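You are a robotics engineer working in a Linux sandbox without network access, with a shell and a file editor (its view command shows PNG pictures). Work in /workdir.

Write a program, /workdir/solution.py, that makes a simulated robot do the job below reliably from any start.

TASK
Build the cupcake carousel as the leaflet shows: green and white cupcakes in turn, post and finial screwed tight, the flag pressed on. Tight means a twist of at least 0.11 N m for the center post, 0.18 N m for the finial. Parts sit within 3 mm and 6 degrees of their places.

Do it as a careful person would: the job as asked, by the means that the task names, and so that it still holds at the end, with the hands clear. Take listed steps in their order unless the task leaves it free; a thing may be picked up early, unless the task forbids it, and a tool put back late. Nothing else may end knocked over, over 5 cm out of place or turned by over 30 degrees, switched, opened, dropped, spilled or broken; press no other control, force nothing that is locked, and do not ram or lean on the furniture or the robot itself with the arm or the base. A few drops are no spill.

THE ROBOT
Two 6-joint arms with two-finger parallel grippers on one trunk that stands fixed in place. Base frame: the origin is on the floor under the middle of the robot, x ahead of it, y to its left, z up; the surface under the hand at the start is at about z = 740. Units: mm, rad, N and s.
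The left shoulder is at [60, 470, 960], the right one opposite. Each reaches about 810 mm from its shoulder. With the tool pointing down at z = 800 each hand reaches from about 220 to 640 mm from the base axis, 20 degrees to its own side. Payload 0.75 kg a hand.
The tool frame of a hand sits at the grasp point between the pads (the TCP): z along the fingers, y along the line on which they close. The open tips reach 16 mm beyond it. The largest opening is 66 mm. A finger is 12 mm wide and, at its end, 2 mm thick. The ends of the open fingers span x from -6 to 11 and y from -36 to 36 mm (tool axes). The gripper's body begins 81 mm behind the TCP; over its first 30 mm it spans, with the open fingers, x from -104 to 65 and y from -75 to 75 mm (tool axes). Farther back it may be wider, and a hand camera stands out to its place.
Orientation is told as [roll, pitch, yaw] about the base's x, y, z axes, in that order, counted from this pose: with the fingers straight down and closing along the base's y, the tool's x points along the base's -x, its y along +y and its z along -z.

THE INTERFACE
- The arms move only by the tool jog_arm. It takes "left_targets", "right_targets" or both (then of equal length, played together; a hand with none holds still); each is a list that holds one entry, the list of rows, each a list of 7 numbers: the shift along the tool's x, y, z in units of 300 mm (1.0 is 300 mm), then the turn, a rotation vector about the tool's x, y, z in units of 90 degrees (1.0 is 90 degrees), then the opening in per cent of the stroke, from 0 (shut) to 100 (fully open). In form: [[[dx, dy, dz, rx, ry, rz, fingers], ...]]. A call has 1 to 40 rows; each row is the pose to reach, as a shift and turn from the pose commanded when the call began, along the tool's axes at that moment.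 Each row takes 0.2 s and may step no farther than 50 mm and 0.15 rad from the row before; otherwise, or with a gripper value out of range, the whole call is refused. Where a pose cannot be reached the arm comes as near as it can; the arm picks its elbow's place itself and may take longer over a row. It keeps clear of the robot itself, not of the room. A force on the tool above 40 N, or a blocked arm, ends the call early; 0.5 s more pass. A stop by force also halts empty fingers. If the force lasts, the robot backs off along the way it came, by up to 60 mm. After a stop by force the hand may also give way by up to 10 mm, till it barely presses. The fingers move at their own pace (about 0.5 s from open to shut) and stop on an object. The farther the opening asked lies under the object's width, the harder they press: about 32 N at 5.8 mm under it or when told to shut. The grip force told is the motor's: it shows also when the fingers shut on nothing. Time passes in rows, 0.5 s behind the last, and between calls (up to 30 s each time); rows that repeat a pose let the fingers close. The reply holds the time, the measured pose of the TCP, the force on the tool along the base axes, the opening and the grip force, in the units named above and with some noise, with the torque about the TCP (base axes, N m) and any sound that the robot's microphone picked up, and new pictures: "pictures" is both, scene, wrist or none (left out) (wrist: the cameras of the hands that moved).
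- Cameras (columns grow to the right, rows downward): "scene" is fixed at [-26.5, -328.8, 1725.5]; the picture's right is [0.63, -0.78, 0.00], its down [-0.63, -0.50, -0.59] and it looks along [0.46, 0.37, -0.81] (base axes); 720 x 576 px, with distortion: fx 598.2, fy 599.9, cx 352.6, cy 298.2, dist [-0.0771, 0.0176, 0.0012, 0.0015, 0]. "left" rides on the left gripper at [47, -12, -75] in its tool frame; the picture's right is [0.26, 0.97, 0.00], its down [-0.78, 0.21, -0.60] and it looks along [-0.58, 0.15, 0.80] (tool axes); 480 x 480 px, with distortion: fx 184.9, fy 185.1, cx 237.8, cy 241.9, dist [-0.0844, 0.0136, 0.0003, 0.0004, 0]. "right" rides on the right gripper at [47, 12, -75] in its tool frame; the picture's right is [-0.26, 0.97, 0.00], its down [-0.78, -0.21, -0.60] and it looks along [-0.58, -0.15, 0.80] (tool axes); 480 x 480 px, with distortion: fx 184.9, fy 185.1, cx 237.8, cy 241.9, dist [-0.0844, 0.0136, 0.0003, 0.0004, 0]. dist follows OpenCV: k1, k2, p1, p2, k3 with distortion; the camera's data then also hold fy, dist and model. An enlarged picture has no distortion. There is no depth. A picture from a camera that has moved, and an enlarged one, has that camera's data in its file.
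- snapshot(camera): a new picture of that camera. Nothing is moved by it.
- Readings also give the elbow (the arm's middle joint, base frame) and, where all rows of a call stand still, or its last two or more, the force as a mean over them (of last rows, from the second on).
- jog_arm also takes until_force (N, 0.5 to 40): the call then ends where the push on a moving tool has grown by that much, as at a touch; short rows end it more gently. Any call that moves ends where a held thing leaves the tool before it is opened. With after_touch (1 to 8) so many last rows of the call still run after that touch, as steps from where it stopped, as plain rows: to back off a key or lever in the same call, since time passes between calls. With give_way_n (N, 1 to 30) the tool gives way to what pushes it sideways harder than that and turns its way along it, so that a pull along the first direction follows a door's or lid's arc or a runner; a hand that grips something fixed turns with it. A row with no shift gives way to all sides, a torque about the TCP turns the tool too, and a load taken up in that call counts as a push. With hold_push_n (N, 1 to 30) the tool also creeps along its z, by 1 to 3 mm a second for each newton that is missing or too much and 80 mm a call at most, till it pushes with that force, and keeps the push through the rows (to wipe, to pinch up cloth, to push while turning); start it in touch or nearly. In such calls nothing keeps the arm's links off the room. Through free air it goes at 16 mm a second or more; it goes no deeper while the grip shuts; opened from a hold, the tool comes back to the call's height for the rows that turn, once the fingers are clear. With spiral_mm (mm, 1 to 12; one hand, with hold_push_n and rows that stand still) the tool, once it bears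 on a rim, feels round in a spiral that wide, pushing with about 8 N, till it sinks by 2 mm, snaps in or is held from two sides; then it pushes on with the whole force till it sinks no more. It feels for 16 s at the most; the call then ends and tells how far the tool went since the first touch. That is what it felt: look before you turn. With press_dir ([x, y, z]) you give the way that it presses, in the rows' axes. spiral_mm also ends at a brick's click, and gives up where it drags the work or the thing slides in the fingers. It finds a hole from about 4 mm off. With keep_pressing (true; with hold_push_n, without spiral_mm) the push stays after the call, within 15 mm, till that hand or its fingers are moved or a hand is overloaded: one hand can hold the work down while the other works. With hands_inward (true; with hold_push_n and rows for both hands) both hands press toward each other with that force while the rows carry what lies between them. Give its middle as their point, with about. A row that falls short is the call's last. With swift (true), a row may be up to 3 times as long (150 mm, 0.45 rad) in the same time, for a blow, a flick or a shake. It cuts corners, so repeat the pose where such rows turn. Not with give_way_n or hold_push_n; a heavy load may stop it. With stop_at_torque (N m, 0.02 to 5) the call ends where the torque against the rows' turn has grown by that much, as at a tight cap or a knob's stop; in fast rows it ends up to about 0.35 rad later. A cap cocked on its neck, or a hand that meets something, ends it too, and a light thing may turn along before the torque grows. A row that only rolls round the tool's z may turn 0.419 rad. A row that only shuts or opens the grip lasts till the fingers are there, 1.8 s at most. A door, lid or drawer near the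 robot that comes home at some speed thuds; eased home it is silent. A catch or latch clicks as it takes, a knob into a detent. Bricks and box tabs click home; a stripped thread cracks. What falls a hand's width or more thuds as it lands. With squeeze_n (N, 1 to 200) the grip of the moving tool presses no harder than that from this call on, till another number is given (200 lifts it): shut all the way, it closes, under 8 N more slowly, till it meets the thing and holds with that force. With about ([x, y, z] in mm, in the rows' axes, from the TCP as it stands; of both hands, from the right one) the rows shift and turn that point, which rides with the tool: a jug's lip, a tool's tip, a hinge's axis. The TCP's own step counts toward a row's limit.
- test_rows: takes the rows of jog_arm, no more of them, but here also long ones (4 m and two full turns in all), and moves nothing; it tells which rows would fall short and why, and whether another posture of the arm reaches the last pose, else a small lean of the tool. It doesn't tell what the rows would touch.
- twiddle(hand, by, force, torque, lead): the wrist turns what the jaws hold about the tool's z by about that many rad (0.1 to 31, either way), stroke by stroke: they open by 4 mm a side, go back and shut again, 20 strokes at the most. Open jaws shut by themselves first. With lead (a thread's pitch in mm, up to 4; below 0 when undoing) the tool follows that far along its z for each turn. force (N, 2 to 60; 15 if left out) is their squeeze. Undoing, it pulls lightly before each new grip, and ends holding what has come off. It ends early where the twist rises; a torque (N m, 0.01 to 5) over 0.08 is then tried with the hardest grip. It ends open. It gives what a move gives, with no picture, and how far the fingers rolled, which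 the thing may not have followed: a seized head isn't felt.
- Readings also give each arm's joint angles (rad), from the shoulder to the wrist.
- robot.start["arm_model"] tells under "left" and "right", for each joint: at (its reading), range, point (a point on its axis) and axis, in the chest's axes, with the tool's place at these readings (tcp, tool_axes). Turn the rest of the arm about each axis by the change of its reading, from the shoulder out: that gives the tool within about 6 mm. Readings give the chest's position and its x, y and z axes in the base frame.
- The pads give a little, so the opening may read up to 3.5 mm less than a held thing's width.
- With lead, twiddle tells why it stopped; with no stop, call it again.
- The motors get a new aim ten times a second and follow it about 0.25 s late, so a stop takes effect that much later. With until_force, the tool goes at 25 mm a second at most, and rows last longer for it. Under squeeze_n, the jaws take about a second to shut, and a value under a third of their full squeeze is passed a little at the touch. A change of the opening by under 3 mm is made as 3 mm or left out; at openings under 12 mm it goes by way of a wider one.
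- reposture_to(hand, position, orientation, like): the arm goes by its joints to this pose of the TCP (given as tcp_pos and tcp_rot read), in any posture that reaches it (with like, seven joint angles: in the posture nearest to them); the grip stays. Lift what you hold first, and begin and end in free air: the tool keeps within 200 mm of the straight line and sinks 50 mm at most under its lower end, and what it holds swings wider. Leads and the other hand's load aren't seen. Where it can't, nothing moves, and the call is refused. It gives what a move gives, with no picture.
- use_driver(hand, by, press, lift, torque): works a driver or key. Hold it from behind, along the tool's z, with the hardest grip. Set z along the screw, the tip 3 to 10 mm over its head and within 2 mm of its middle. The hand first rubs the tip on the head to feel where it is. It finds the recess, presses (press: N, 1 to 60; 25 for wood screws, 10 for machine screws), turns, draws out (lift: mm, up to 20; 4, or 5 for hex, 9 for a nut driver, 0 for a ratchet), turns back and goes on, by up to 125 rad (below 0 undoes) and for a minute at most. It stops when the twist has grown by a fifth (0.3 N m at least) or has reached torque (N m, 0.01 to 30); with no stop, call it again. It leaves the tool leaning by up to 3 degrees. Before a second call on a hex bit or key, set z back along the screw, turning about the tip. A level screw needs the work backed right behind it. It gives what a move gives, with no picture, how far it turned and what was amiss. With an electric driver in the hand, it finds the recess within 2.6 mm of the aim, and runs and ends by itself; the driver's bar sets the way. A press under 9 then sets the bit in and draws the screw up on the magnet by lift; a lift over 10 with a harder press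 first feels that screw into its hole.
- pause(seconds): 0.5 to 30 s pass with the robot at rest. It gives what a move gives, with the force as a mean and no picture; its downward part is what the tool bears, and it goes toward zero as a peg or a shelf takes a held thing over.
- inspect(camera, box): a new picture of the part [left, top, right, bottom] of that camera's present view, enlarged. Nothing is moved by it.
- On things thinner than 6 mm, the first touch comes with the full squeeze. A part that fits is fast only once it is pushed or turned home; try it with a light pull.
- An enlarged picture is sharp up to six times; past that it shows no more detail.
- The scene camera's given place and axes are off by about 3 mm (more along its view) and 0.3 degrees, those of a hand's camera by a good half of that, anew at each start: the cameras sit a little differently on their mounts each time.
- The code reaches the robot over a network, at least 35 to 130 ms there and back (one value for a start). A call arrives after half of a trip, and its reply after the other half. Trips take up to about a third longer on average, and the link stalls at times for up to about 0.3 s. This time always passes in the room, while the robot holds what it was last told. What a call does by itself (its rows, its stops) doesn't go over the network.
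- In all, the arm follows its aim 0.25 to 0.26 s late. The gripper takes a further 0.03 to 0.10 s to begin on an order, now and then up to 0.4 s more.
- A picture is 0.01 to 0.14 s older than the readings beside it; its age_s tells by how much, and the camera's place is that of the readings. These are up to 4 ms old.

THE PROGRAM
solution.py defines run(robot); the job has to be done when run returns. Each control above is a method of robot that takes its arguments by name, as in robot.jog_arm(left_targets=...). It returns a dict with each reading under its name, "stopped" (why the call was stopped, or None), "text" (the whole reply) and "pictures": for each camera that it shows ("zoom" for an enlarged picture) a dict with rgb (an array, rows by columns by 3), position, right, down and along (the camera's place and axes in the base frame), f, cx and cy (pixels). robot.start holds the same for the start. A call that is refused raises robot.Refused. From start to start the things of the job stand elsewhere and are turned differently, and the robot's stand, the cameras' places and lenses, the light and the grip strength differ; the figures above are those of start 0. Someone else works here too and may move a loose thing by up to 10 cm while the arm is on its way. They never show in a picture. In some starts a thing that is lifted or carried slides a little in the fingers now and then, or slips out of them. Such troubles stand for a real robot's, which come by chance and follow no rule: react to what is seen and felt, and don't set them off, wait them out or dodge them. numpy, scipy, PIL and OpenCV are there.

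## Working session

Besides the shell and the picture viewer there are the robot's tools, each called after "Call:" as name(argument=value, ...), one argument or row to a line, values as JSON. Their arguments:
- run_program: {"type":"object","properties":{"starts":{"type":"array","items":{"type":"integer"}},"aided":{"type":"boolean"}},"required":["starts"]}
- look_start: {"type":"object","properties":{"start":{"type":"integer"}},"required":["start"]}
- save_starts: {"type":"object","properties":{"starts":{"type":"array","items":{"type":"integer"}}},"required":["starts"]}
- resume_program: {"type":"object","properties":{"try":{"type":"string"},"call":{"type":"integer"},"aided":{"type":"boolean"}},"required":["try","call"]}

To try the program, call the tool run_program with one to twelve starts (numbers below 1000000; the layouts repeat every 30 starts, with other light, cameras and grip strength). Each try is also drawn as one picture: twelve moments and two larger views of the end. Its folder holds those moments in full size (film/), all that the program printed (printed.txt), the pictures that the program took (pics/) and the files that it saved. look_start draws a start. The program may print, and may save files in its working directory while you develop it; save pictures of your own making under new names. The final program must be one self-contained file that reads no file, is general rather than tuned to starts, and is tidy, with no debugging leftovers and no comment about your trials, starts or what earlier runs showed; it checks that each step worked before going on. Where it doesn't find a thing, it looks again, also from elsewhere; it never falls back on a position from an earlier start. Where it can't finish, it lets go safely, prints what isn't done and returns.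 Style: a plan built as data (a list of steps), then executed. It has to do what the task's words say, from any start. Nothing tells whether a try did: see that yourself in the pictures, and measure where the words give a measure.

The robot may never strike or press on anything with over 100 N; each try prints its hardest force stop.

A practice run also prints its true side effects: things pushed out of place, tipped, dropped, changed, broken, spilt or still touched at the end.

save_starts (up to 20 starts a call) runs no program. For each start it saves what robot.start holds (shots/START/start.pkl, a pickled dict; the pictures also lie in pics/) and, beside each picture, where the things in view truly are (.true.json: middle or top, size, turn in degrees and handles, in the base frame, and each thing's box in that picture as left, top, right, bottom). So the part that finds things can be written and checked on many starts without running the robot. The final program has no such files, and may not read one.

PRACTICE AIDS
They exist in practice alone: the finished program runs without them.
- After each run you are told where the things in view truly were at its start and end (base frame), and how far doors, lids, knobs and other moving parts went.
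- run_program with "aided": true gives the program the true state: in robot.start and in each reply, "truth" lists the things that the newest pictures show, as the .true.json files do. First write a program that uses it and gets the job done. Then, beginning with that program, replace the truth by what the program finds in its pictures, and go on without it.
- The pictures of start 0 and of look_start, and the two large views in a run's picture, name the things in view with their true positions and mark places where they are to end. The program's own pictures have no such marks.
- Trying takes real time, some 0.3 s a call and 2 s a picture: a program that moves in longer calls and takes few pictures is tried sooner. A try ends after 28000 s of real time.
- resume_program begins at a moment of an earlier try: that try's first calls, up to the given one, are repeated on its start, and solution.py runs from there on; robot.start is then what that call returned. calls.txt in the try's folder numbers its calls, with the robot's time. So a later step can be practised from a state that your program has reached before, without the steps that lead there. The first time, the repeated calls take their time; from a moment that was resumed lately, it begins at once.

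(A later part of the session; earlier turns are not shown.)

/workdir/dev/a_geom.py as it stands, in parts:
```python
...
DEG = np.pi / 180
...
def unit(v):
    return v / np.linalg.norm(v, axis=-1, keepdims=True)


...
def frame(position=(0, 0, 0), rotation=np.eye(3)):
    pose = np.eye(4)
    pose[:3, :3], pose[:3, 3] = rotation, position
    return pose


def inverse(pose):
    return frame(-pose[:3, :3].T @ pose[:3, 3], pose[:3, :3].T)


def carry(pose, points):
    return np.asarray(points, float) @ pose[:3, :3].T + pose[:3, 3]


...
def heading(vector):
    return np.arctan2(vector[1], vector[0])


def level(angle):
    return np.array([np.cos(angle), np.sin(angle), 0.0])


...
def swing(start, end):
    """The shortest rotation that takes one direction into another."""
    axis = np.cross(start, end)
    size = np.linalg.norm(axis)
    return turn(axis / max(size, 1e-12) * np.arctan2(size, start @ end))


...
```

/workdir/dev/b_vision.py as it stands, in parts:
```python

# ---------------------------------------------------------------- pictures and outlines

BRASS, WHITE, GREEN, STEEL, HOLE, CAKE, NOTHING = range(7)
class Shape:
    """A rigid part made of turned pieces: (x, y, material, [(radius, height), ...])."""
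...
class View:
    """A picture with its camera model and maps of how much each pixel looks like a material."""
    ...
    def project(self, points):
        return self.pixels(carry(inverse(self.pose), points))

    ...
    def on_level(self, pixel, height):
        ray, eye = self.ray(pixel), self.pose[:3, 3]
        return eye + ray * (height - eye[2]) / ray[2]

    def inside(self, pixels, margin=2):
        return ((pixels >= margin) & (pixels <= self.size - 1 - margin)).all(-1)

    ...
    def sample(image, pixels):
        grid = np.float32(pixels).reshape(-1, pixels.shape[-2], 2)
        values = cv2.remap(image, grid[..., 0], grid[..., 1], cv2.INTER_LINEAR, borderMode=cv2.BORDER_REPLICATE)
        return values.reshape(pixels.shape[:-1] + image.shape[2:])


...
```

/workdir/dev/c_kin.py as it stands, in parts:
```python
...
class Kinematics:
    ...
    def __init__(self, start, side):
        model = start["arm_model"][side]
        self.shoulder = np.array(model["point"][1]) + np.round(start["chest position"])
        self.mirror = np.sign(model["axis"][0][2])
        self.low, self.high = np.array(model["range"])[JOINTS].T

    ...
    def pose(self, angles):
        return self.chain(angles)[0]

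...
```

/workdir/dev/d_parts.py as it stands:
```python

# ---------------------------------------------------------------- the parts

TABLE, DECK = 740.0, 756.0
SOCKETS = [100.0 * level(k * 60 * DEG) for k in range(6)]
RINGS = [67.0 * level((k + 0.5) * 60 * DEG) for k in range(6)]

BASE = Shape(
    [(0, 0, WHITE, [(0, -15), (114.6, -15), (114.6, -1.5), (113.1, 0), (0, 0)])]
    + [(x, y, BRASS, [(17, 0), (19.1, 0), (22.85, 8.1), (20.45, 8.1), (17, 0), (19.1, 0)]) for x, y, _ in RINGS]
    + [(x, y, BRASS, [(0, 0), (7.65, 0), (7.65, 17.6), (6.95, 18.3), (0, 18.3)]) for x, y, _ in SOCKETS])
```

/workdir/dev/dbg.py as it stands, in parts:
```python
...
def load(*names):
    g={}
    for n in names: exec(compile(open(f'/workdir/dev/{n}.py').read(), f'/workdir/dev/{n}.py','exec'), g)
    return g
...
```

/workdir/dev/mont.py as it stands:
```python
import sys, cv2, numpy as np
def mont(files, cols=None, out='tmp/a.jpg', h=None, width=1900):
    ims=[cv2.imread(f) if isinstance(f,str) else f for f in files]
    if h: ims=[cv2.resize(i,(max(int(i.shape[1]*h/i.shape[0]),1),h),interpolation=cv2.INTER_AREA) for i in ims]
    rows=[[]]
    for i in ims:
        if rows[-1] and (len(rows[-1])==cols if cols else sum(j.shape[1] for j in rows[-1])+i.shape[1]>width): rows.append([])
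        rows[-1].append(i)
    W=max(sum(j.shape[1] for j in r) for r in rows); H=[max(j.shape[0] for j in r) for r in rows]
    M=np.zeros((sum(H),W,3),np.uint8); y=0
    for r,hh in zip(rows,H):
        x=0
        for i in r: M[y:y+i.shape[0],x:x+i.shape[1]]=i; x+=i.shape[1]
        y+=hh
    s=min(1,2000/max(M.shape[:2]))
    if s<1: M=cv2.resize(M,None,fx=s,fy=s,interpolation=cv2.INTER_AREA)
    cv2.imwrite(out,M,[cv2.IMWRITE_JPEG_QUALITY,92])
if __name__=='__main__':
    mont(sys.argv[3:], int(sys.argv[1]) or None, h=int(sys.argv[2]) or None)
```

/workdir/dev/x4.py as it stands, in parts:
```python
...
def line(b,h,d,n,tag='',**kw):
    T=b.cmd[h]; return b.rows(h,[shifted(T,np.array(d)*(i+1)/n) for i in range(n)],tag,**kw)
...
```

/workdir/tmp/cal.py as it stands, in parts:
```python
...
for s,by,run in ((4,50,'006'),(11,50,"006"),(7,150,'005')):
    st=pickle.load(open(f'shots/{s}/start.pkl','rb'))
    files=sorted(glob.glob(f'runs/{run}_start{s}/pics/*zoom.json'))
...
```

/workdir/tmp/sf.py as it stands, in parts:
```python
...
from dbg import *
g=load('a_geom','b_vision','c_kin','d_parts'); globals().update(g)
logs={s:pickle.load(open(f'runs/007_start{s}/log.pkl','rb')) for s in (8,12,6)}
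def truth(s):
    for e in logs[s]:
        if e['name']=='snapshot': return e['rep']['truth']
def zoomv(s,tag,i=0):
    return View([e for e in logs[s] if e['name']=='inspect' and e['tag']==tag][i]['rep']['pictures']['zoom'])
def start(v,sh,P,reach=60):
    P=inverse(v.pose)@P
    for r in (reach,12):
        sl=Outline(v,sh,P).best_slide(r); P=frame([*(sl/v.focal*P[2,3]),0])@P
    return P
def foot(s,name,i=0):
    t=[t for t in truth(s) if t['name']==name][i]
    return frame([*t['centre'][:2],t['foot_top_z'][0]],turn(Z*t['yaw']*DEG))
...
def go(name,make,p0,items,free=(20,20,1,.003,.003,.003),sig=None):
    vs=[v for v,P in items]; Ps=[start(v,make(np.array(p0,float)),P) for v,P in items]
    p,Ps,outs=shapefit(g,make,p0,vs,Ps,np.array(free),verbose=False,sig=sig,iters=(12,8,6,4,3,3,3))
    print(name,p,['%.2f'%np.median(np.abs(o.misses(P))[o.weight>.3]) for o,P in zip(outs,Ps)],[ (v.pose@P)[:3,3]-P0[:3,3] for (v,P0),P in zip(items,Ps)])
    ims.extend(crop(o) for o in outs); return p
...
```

View /workdir/tmp/a.jpg

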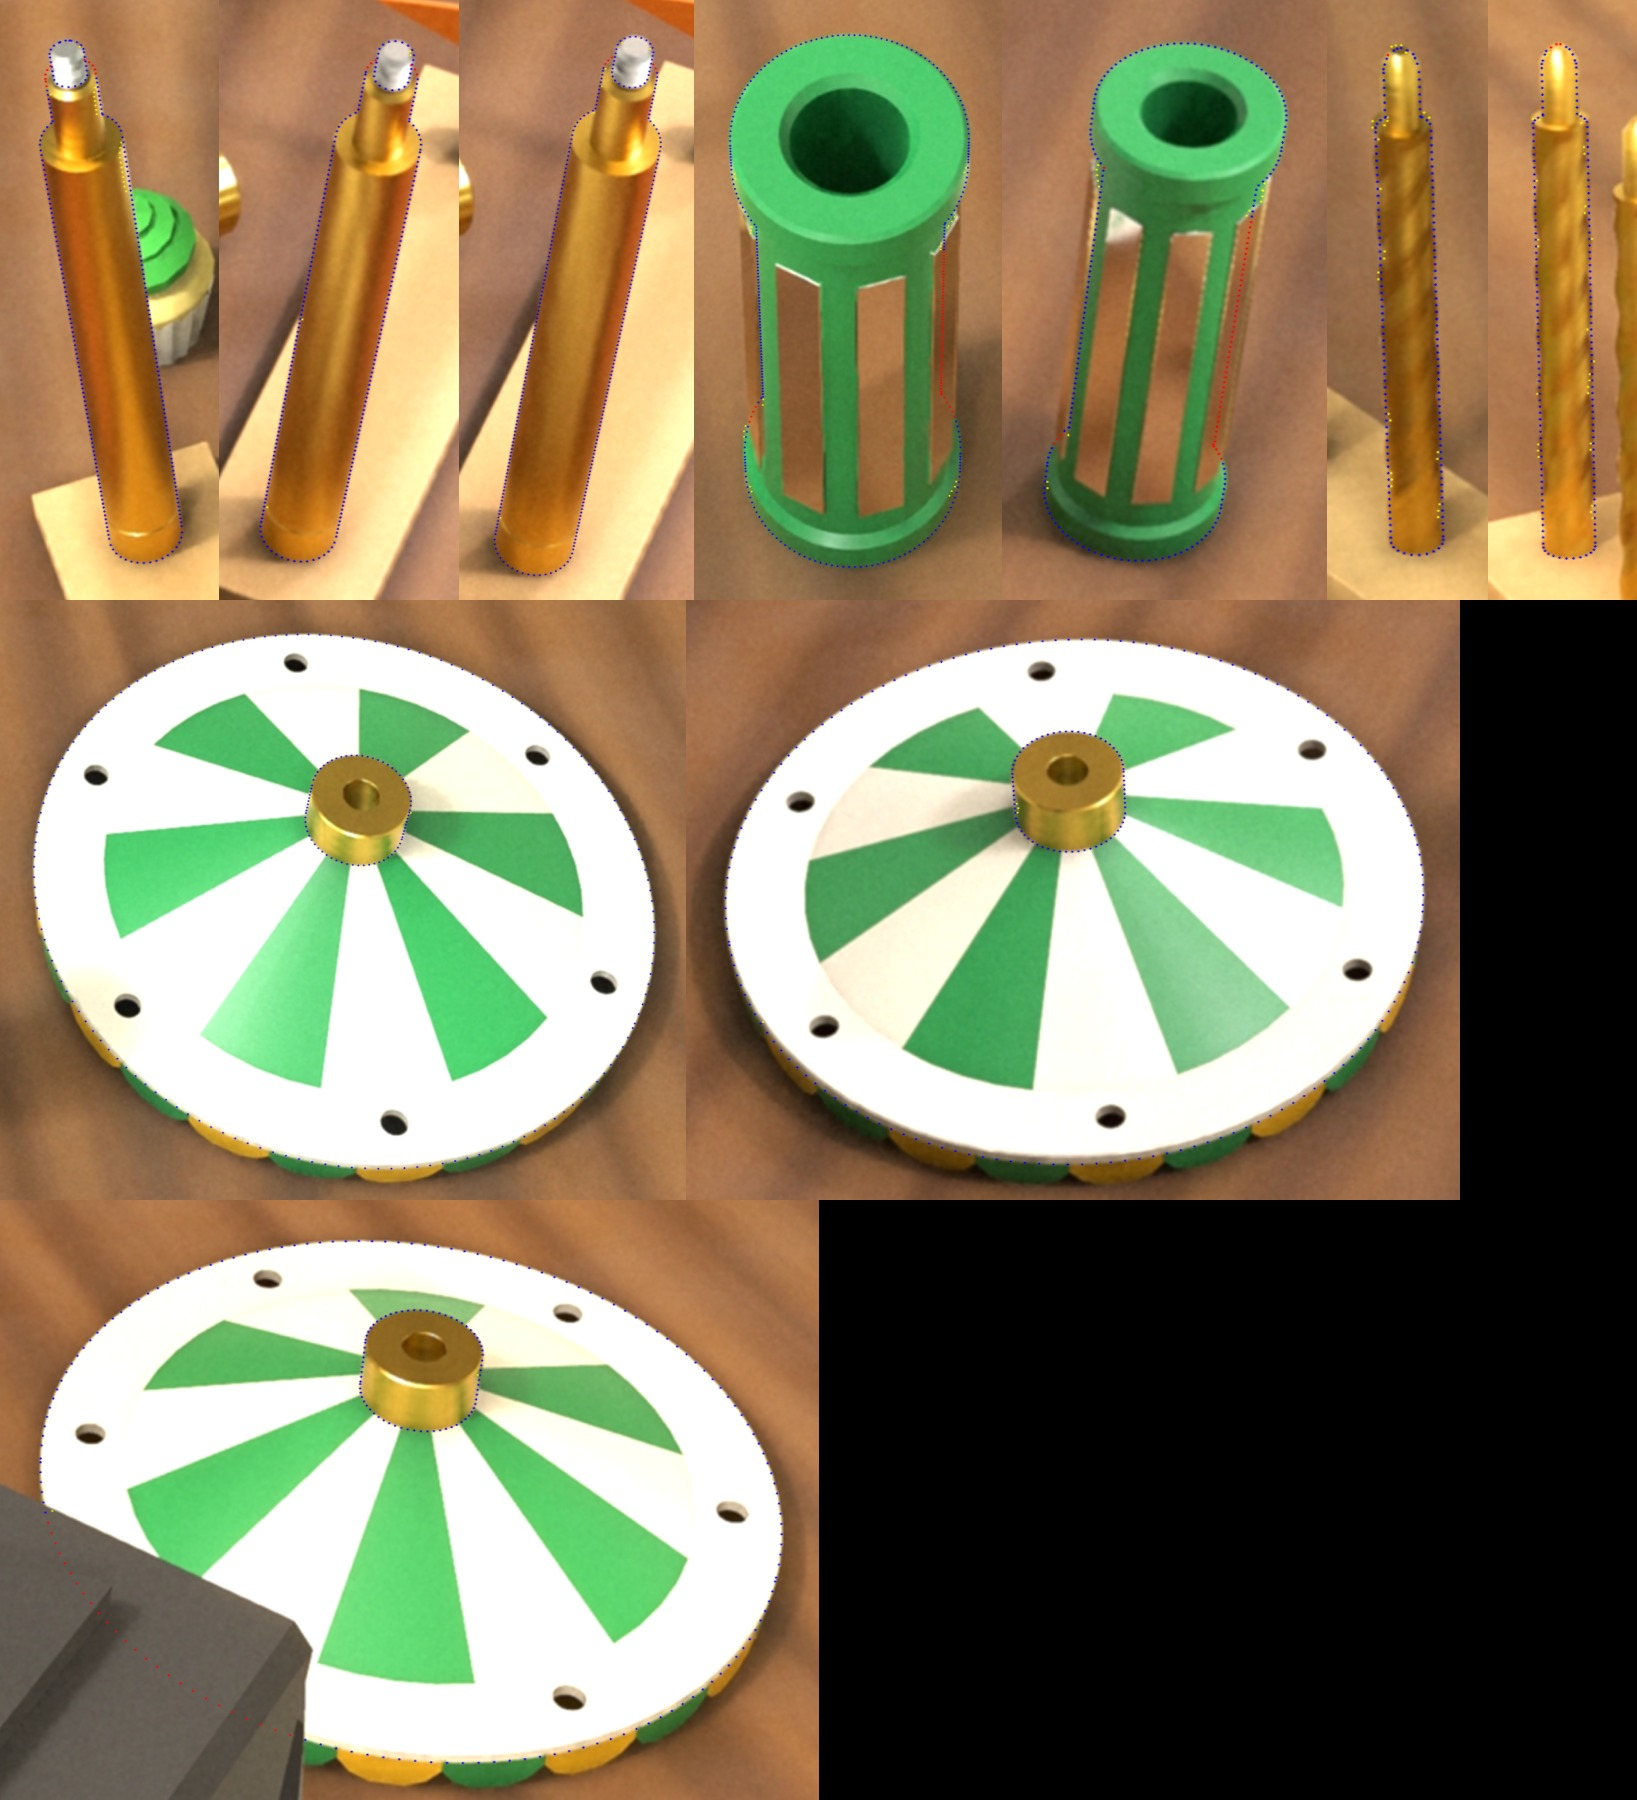

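```bash
cd /workdir && cat > tmp/sf2.py <<'E'
exec(open('tmp/sf.py').read().split("if __name__")[0])
def lying(s):
    t=[t for t in truth(s) if t['name']=='finial'][0]; print(t)
    return t
def grid(v,P,rs,zs,scale=5,m=10):
    eye=carry(inverse(P),v.pose[:3,3]); side=unit(np.cross(Z,eye))
    im=cv2.resize(np.clip(v.rgb[...,::-1]*1.2,0,255).astype(np.uint8),None,fx=scale,fy=scale,interpolation=cv2.INTER_CUBIC)
    pts=np.array([[carry(P,side*r+Z*z) for r in rs] for z in zs]); px=(v.project(pts)+.5)*scale-.5
    for p in px.reshape(-1,2): cv2.circle(im,tuple(int(x) for x in p),1,(255,0,0),-1)
    a=np.maximum(px.reshape(-1,2).min(0)-m*scale,0).astype(int); b=(px.reshape(-1,2).max(0)+m*scale).astype(int)
    return im[a[1]:b[1],a[0]:b[0]]
fin=lambda p: Shape([(0,0,BRASS,[(0,0),(p[0],0),(p[0],p[1]),(p[0]-3,p[1]+.5),(p[0]-3,p[2]-1.5),(p[3],p[2]),(p[4],p[5]),(p[4],p[6]),(p[7],p[8]),(p[9],p[10]),(p[9],p[11]-2),(p[9]*.5,p[11]),(0,p[11])])])
items=[]
for s,uv in ((12,((783,950),(700,1025))),(6,((778,996),(712,1015)))):
    t=lying(s); v=zoomv(s,'finial'); k=579/400
    a,b=[v.on_level((np.array(p)-[497,800])*k,z) for p,z in zip(uv,(752,756))]
    d=level(heading(b-a))*np.sin(83*DEG)+Z*np.cos(83*DEG); print(heading(d)/DEG)
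    items.append((v,frame(np.array(t['centre'])-18.5*d,swing(Z,d))))
p=go('finial',fin,[12.5,9,12,11,14,15,19,9,24,2.5,26,37],items,free=(4,4,4,.05,.05,.001),sig=[2]*12)
flag=lambda p: Shape([(0,0,WHITE,[(0,0),(p[0],0),(p[0],p[1]),(p[2],p[3]),(p[2],p[4]),(p[5],p[4]+2),(p[5]*.4,60),(0,60)])])
items=[]
for s in (12,6):
    P=foot(s,'center post'); items.append((zoomv(s,'flag'),P@frame([140,0,0])))
go('flag',flag,[6.5,14,2,17,55,3],items,free=(8,8,1,.003,.003,.003))
cup=lambda p: Shape([(0,0,WHITE,[(0,0),(p[0],0),(p[1],p[2]),(0,p[2])]),(0,0,CAKE,[(0,p[2]),(p[1],p[2]),(p[3],p[4]),(p[3]-1.5,p[4]+4),(14,p[4]+8),(0,p[4]+8)]),(0,0,GREEN,[(0,p[5]),(p[6]-1.5,p[5]),(p[6],p[5]+3),(p[7],p[8]),(4,53),(0,53)])])
go('cup',cup,[15,19,21,20.5,23,32,17,12,44],[(zoomv(8,'mini cupcake',0),foot(8,'mini cupcake',0)),(zoomv(8,'twisted pole',1),foot(8,'mini cupcake',4)),(zoomv(6,'mini cupcake',0),foot(6,'mini cupcake',0))],free=(4,4,1,.003,.003,.003))
mont(ims,None,h=600)
E
timeout 300 python3 tmp/sf2.py
```

```text
{'name': 'finial', 'centre': [303.0, -415.0, 754.0], 'size': [28.0, 28.0, 37.0], 'yaw': 109.0, 'tilt': 83, 'foot_top_z': [734.0, 775.0]}
-146.00767082974022
{'name': 'finial', 'centre': [416.0, -214.0, 754.0], 'size': [28.0, 28.0, 37.0], 'yaw': 137.0, 'tilt': 83, 'foot_top_z': [734.0, 775.0]}
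44.33390686697748
finial [13.17  8.89 11.56 11.86 13.48 14.7  17.52 11.62 22.36  2.55 26.54 36.45] ['0.45', '0.40'] [array([-4.36,  5.66, -3.29]), array([ 5.05, -1.08, -4.34])]
flag [ 6.53 15.12  2.13 17.   54.94  3.04] ['0.20', '0.34'] [array([-3.7 ,  2.99,  1.16]), array([1.23, 1.  , 1.36])]
cup [15.42 21.42 24.22 21.32 24.57 32.95 17.19 15.92 41.55] ['0.73', '0.67', '0.79'] [array([-0.12,  1.87, -5.72]), array([ 2.28,  6.83, -8.87]), array([ 0.99,  6.67, -0.17])]
```

View /workdir/tmp/a.jpg

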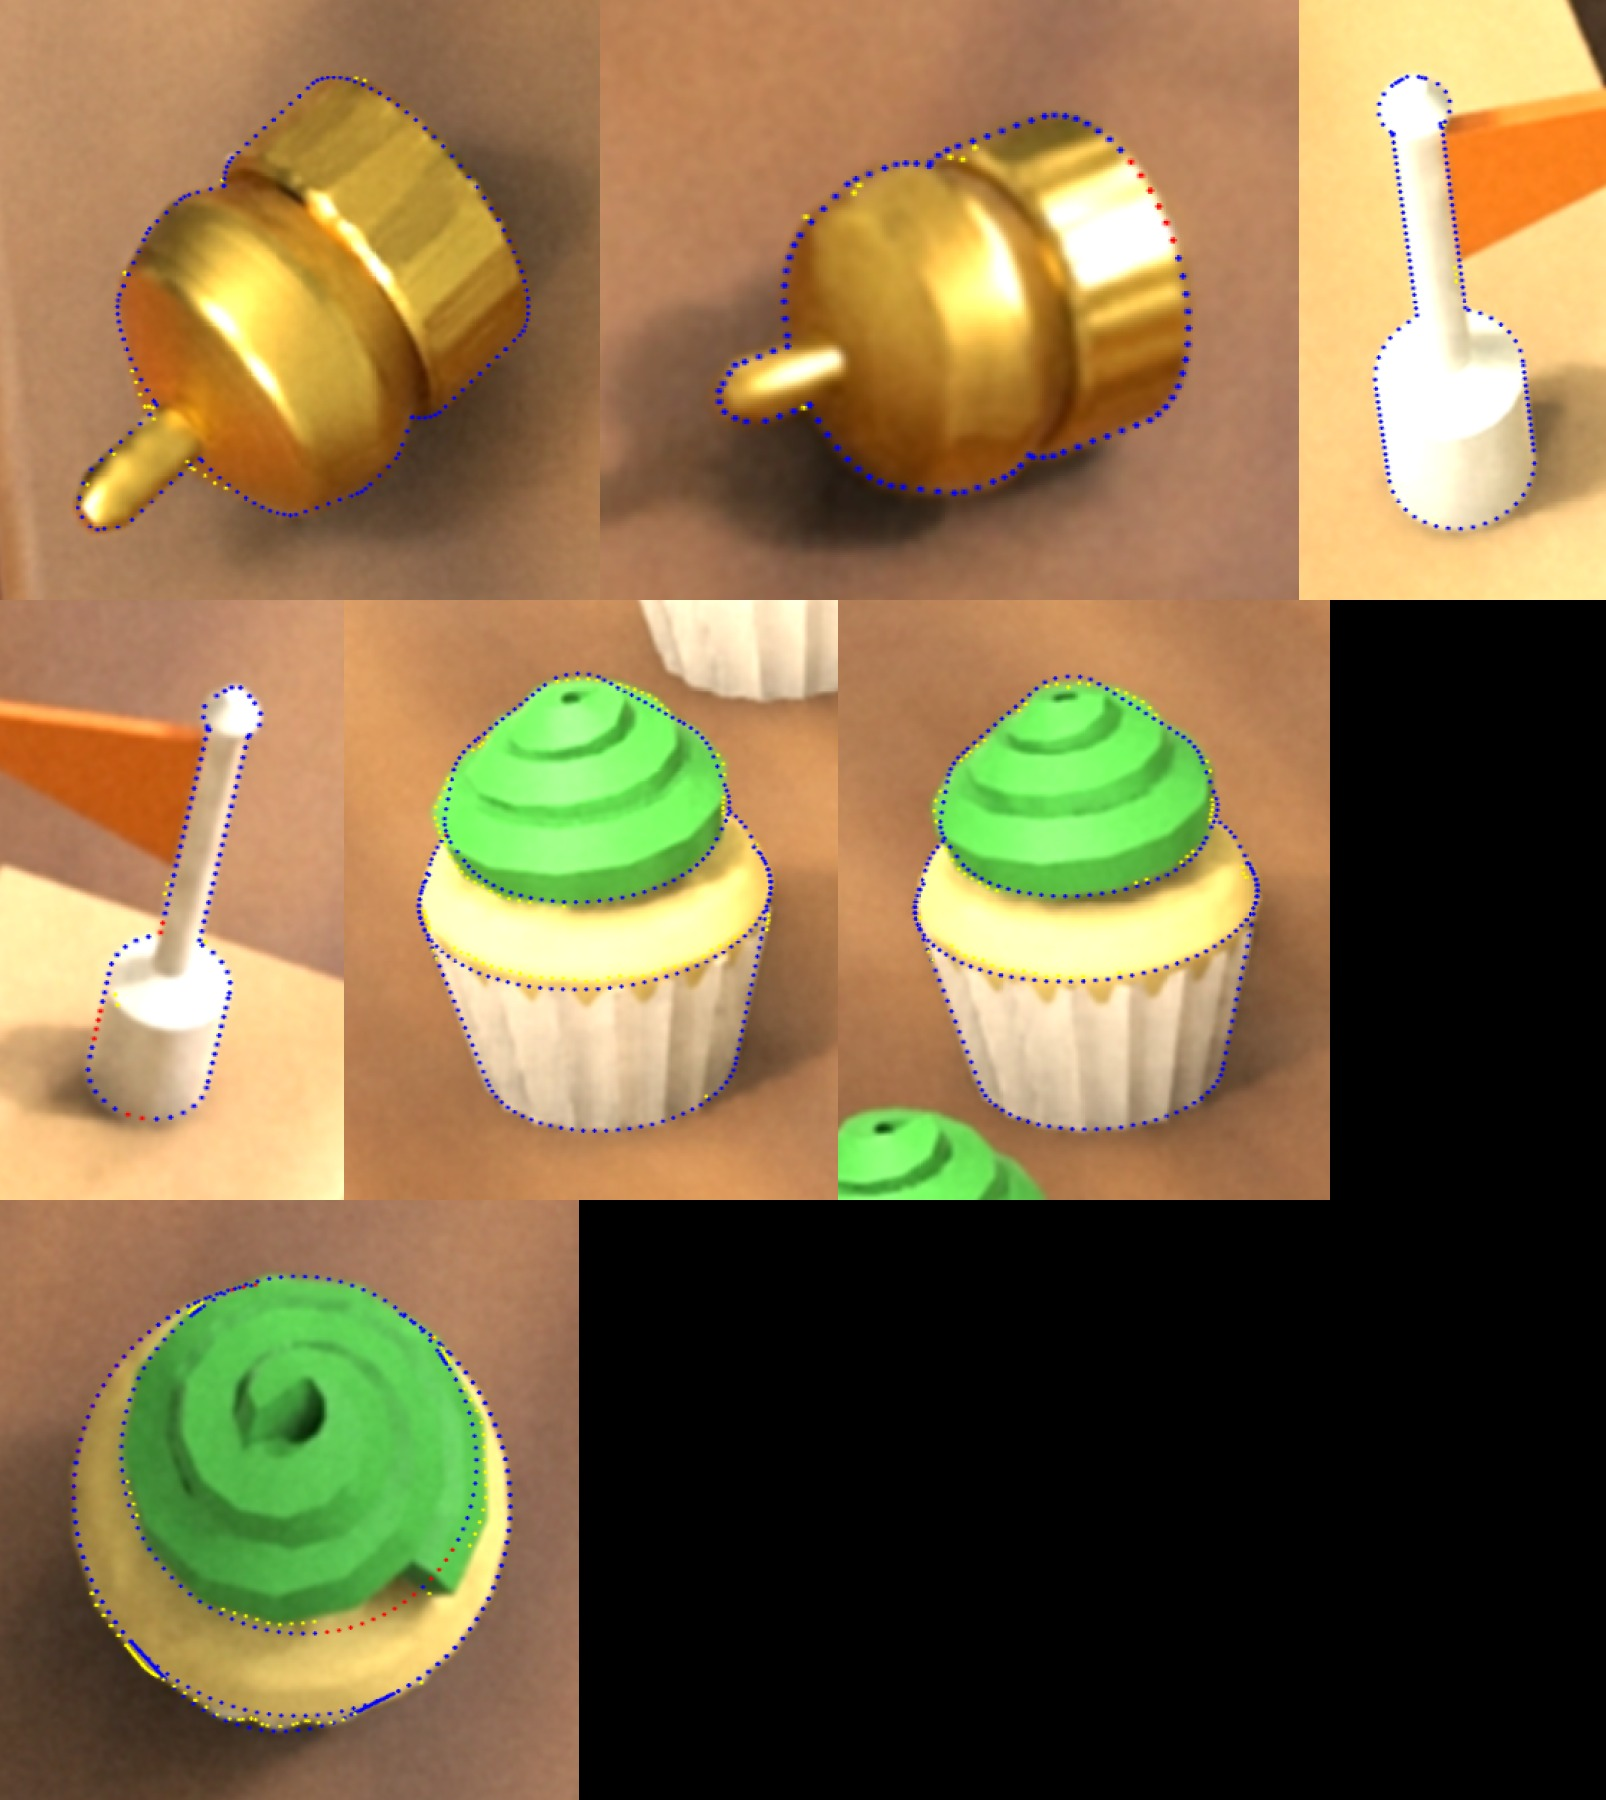

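```bash
cd /workdir && mkdir -p old && cp dev/a_geom.py dev/b_vision.py dev/c_kin.py dev/d_parts.py old/ && cat > tmp/top.py <<'E'
import sys; sys.path.insert(0,'dev')
from dbg import *
g=load('a_geom','b_vision','c_kin','d_parts'); globals().update(g)
ims=[]
for s in range(20):
    d=pickle.load(open(f'shots/{s}/start.pkl','rb')); v=View(d['pictures']['scene'])
    xs=np.arange(1000,150,-3.); ys=np.arange(850,-850,-3.)
    P=np.stack(np.broadcast_arrays(xs[:,None],ys[None],745.),-1)
    px=v.project(P); im=View.sample(d['pictures']['scene']['rgb'],px)[...,::-1].copy(); im[~v.inside(px)]=0
    im=np.clip(im*1.4,0,255).astype(np.uint8)
    for x in (300,500,700,900): cv2.line(im,(0,int((1000-x)/3)),(12,int((1000-x)/3)),(0,255,255)); 
    cv2.line(im,(0,100),(566,100),(0,160,160)); cv2.line(im,(283,0),(283,283),(0,160,160))
    cv2.putText(im,str(s),(5,25),0,0.8,(0,0,255),2); ims.append(im)
    print(s,np.array(d['arm_model']['left']['point'][1]),np.array(d['arm_model']['right']['point'][1]),d['chest position'])
mont(ims,4)
E
python3 tmp/top.py
```

```text
0 [ 60. 470.   0.] [  60. -470.    0.] [-0.0, 0.2, 960.1]
1 [ 60. 470.   0.] [  60. -470.    0.] [0.2, -0.1, 960.1]
2 [ 60. 470.   0.] [  60. -470.    0.] [-0.0, 0.0, 960.1]
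3 [ 60. 470.   0.] [  60. -470.    0.] [-0.0, -0.1, 960.0]
4 [ 60. 470.   0.] [  60. -470.    0.] [0.2, 0.0, 960.1]
5 [ 60. 470.   0.] [  60. -470.    0.] [-0.0, -0.1, 960.1]
6 [ 60. 470.   0.] [  60. -470.    0.] [-0.1, 0.1, 960.0]
7 [ 60. 470.   0.] [  60. -470.    0.] [-0.1, -0.0, 959.9]
8 [ 60. 470.   0.] [  60. -470.    0.] [-0.0, -0.1, 959.9]
9 [ 60. 470.   0.] [  60. -470.    0.] [-0.0, -0.0, 960.1]
10 [ 60. 470.   0.] [  60. -470.    0.] [0.1, 0.1, 960.0]
11 [ 60. 470.   0.] [  60. -470.    0.] [-0.1, 0.1, 960.2]
12 [ 60. 470.   0.] [  60. -470.    0.] [0.0, 0.1, 960.1]
13 [ 60. 470.   0.] [  60. -470.    0.] [0.0, -0.0, 960.0]
14 [ 60. 470.   0.] [  60. -470.    0.] [0.1, -0.1, 960.0]
15 [ 60. 470.   0.] [  60. -470.    0.] [-0.1, 0.0, 960.1]
16 [ 60. 470.   0.] [  60. -470.    0.] [0.1, 0.0, 960.2]
17 [ 60. 470.   0.] [  60. -470.    0.] [0.1, 0.0, 960.1]
18 [ 60. 470.   0.] [  60. -470.    0.] [-0.1, -0.0, 960.1]
19 [ 60. 470.   0.] [  60. -470.    0.] [-0.1, -0.0, 960.0]
```

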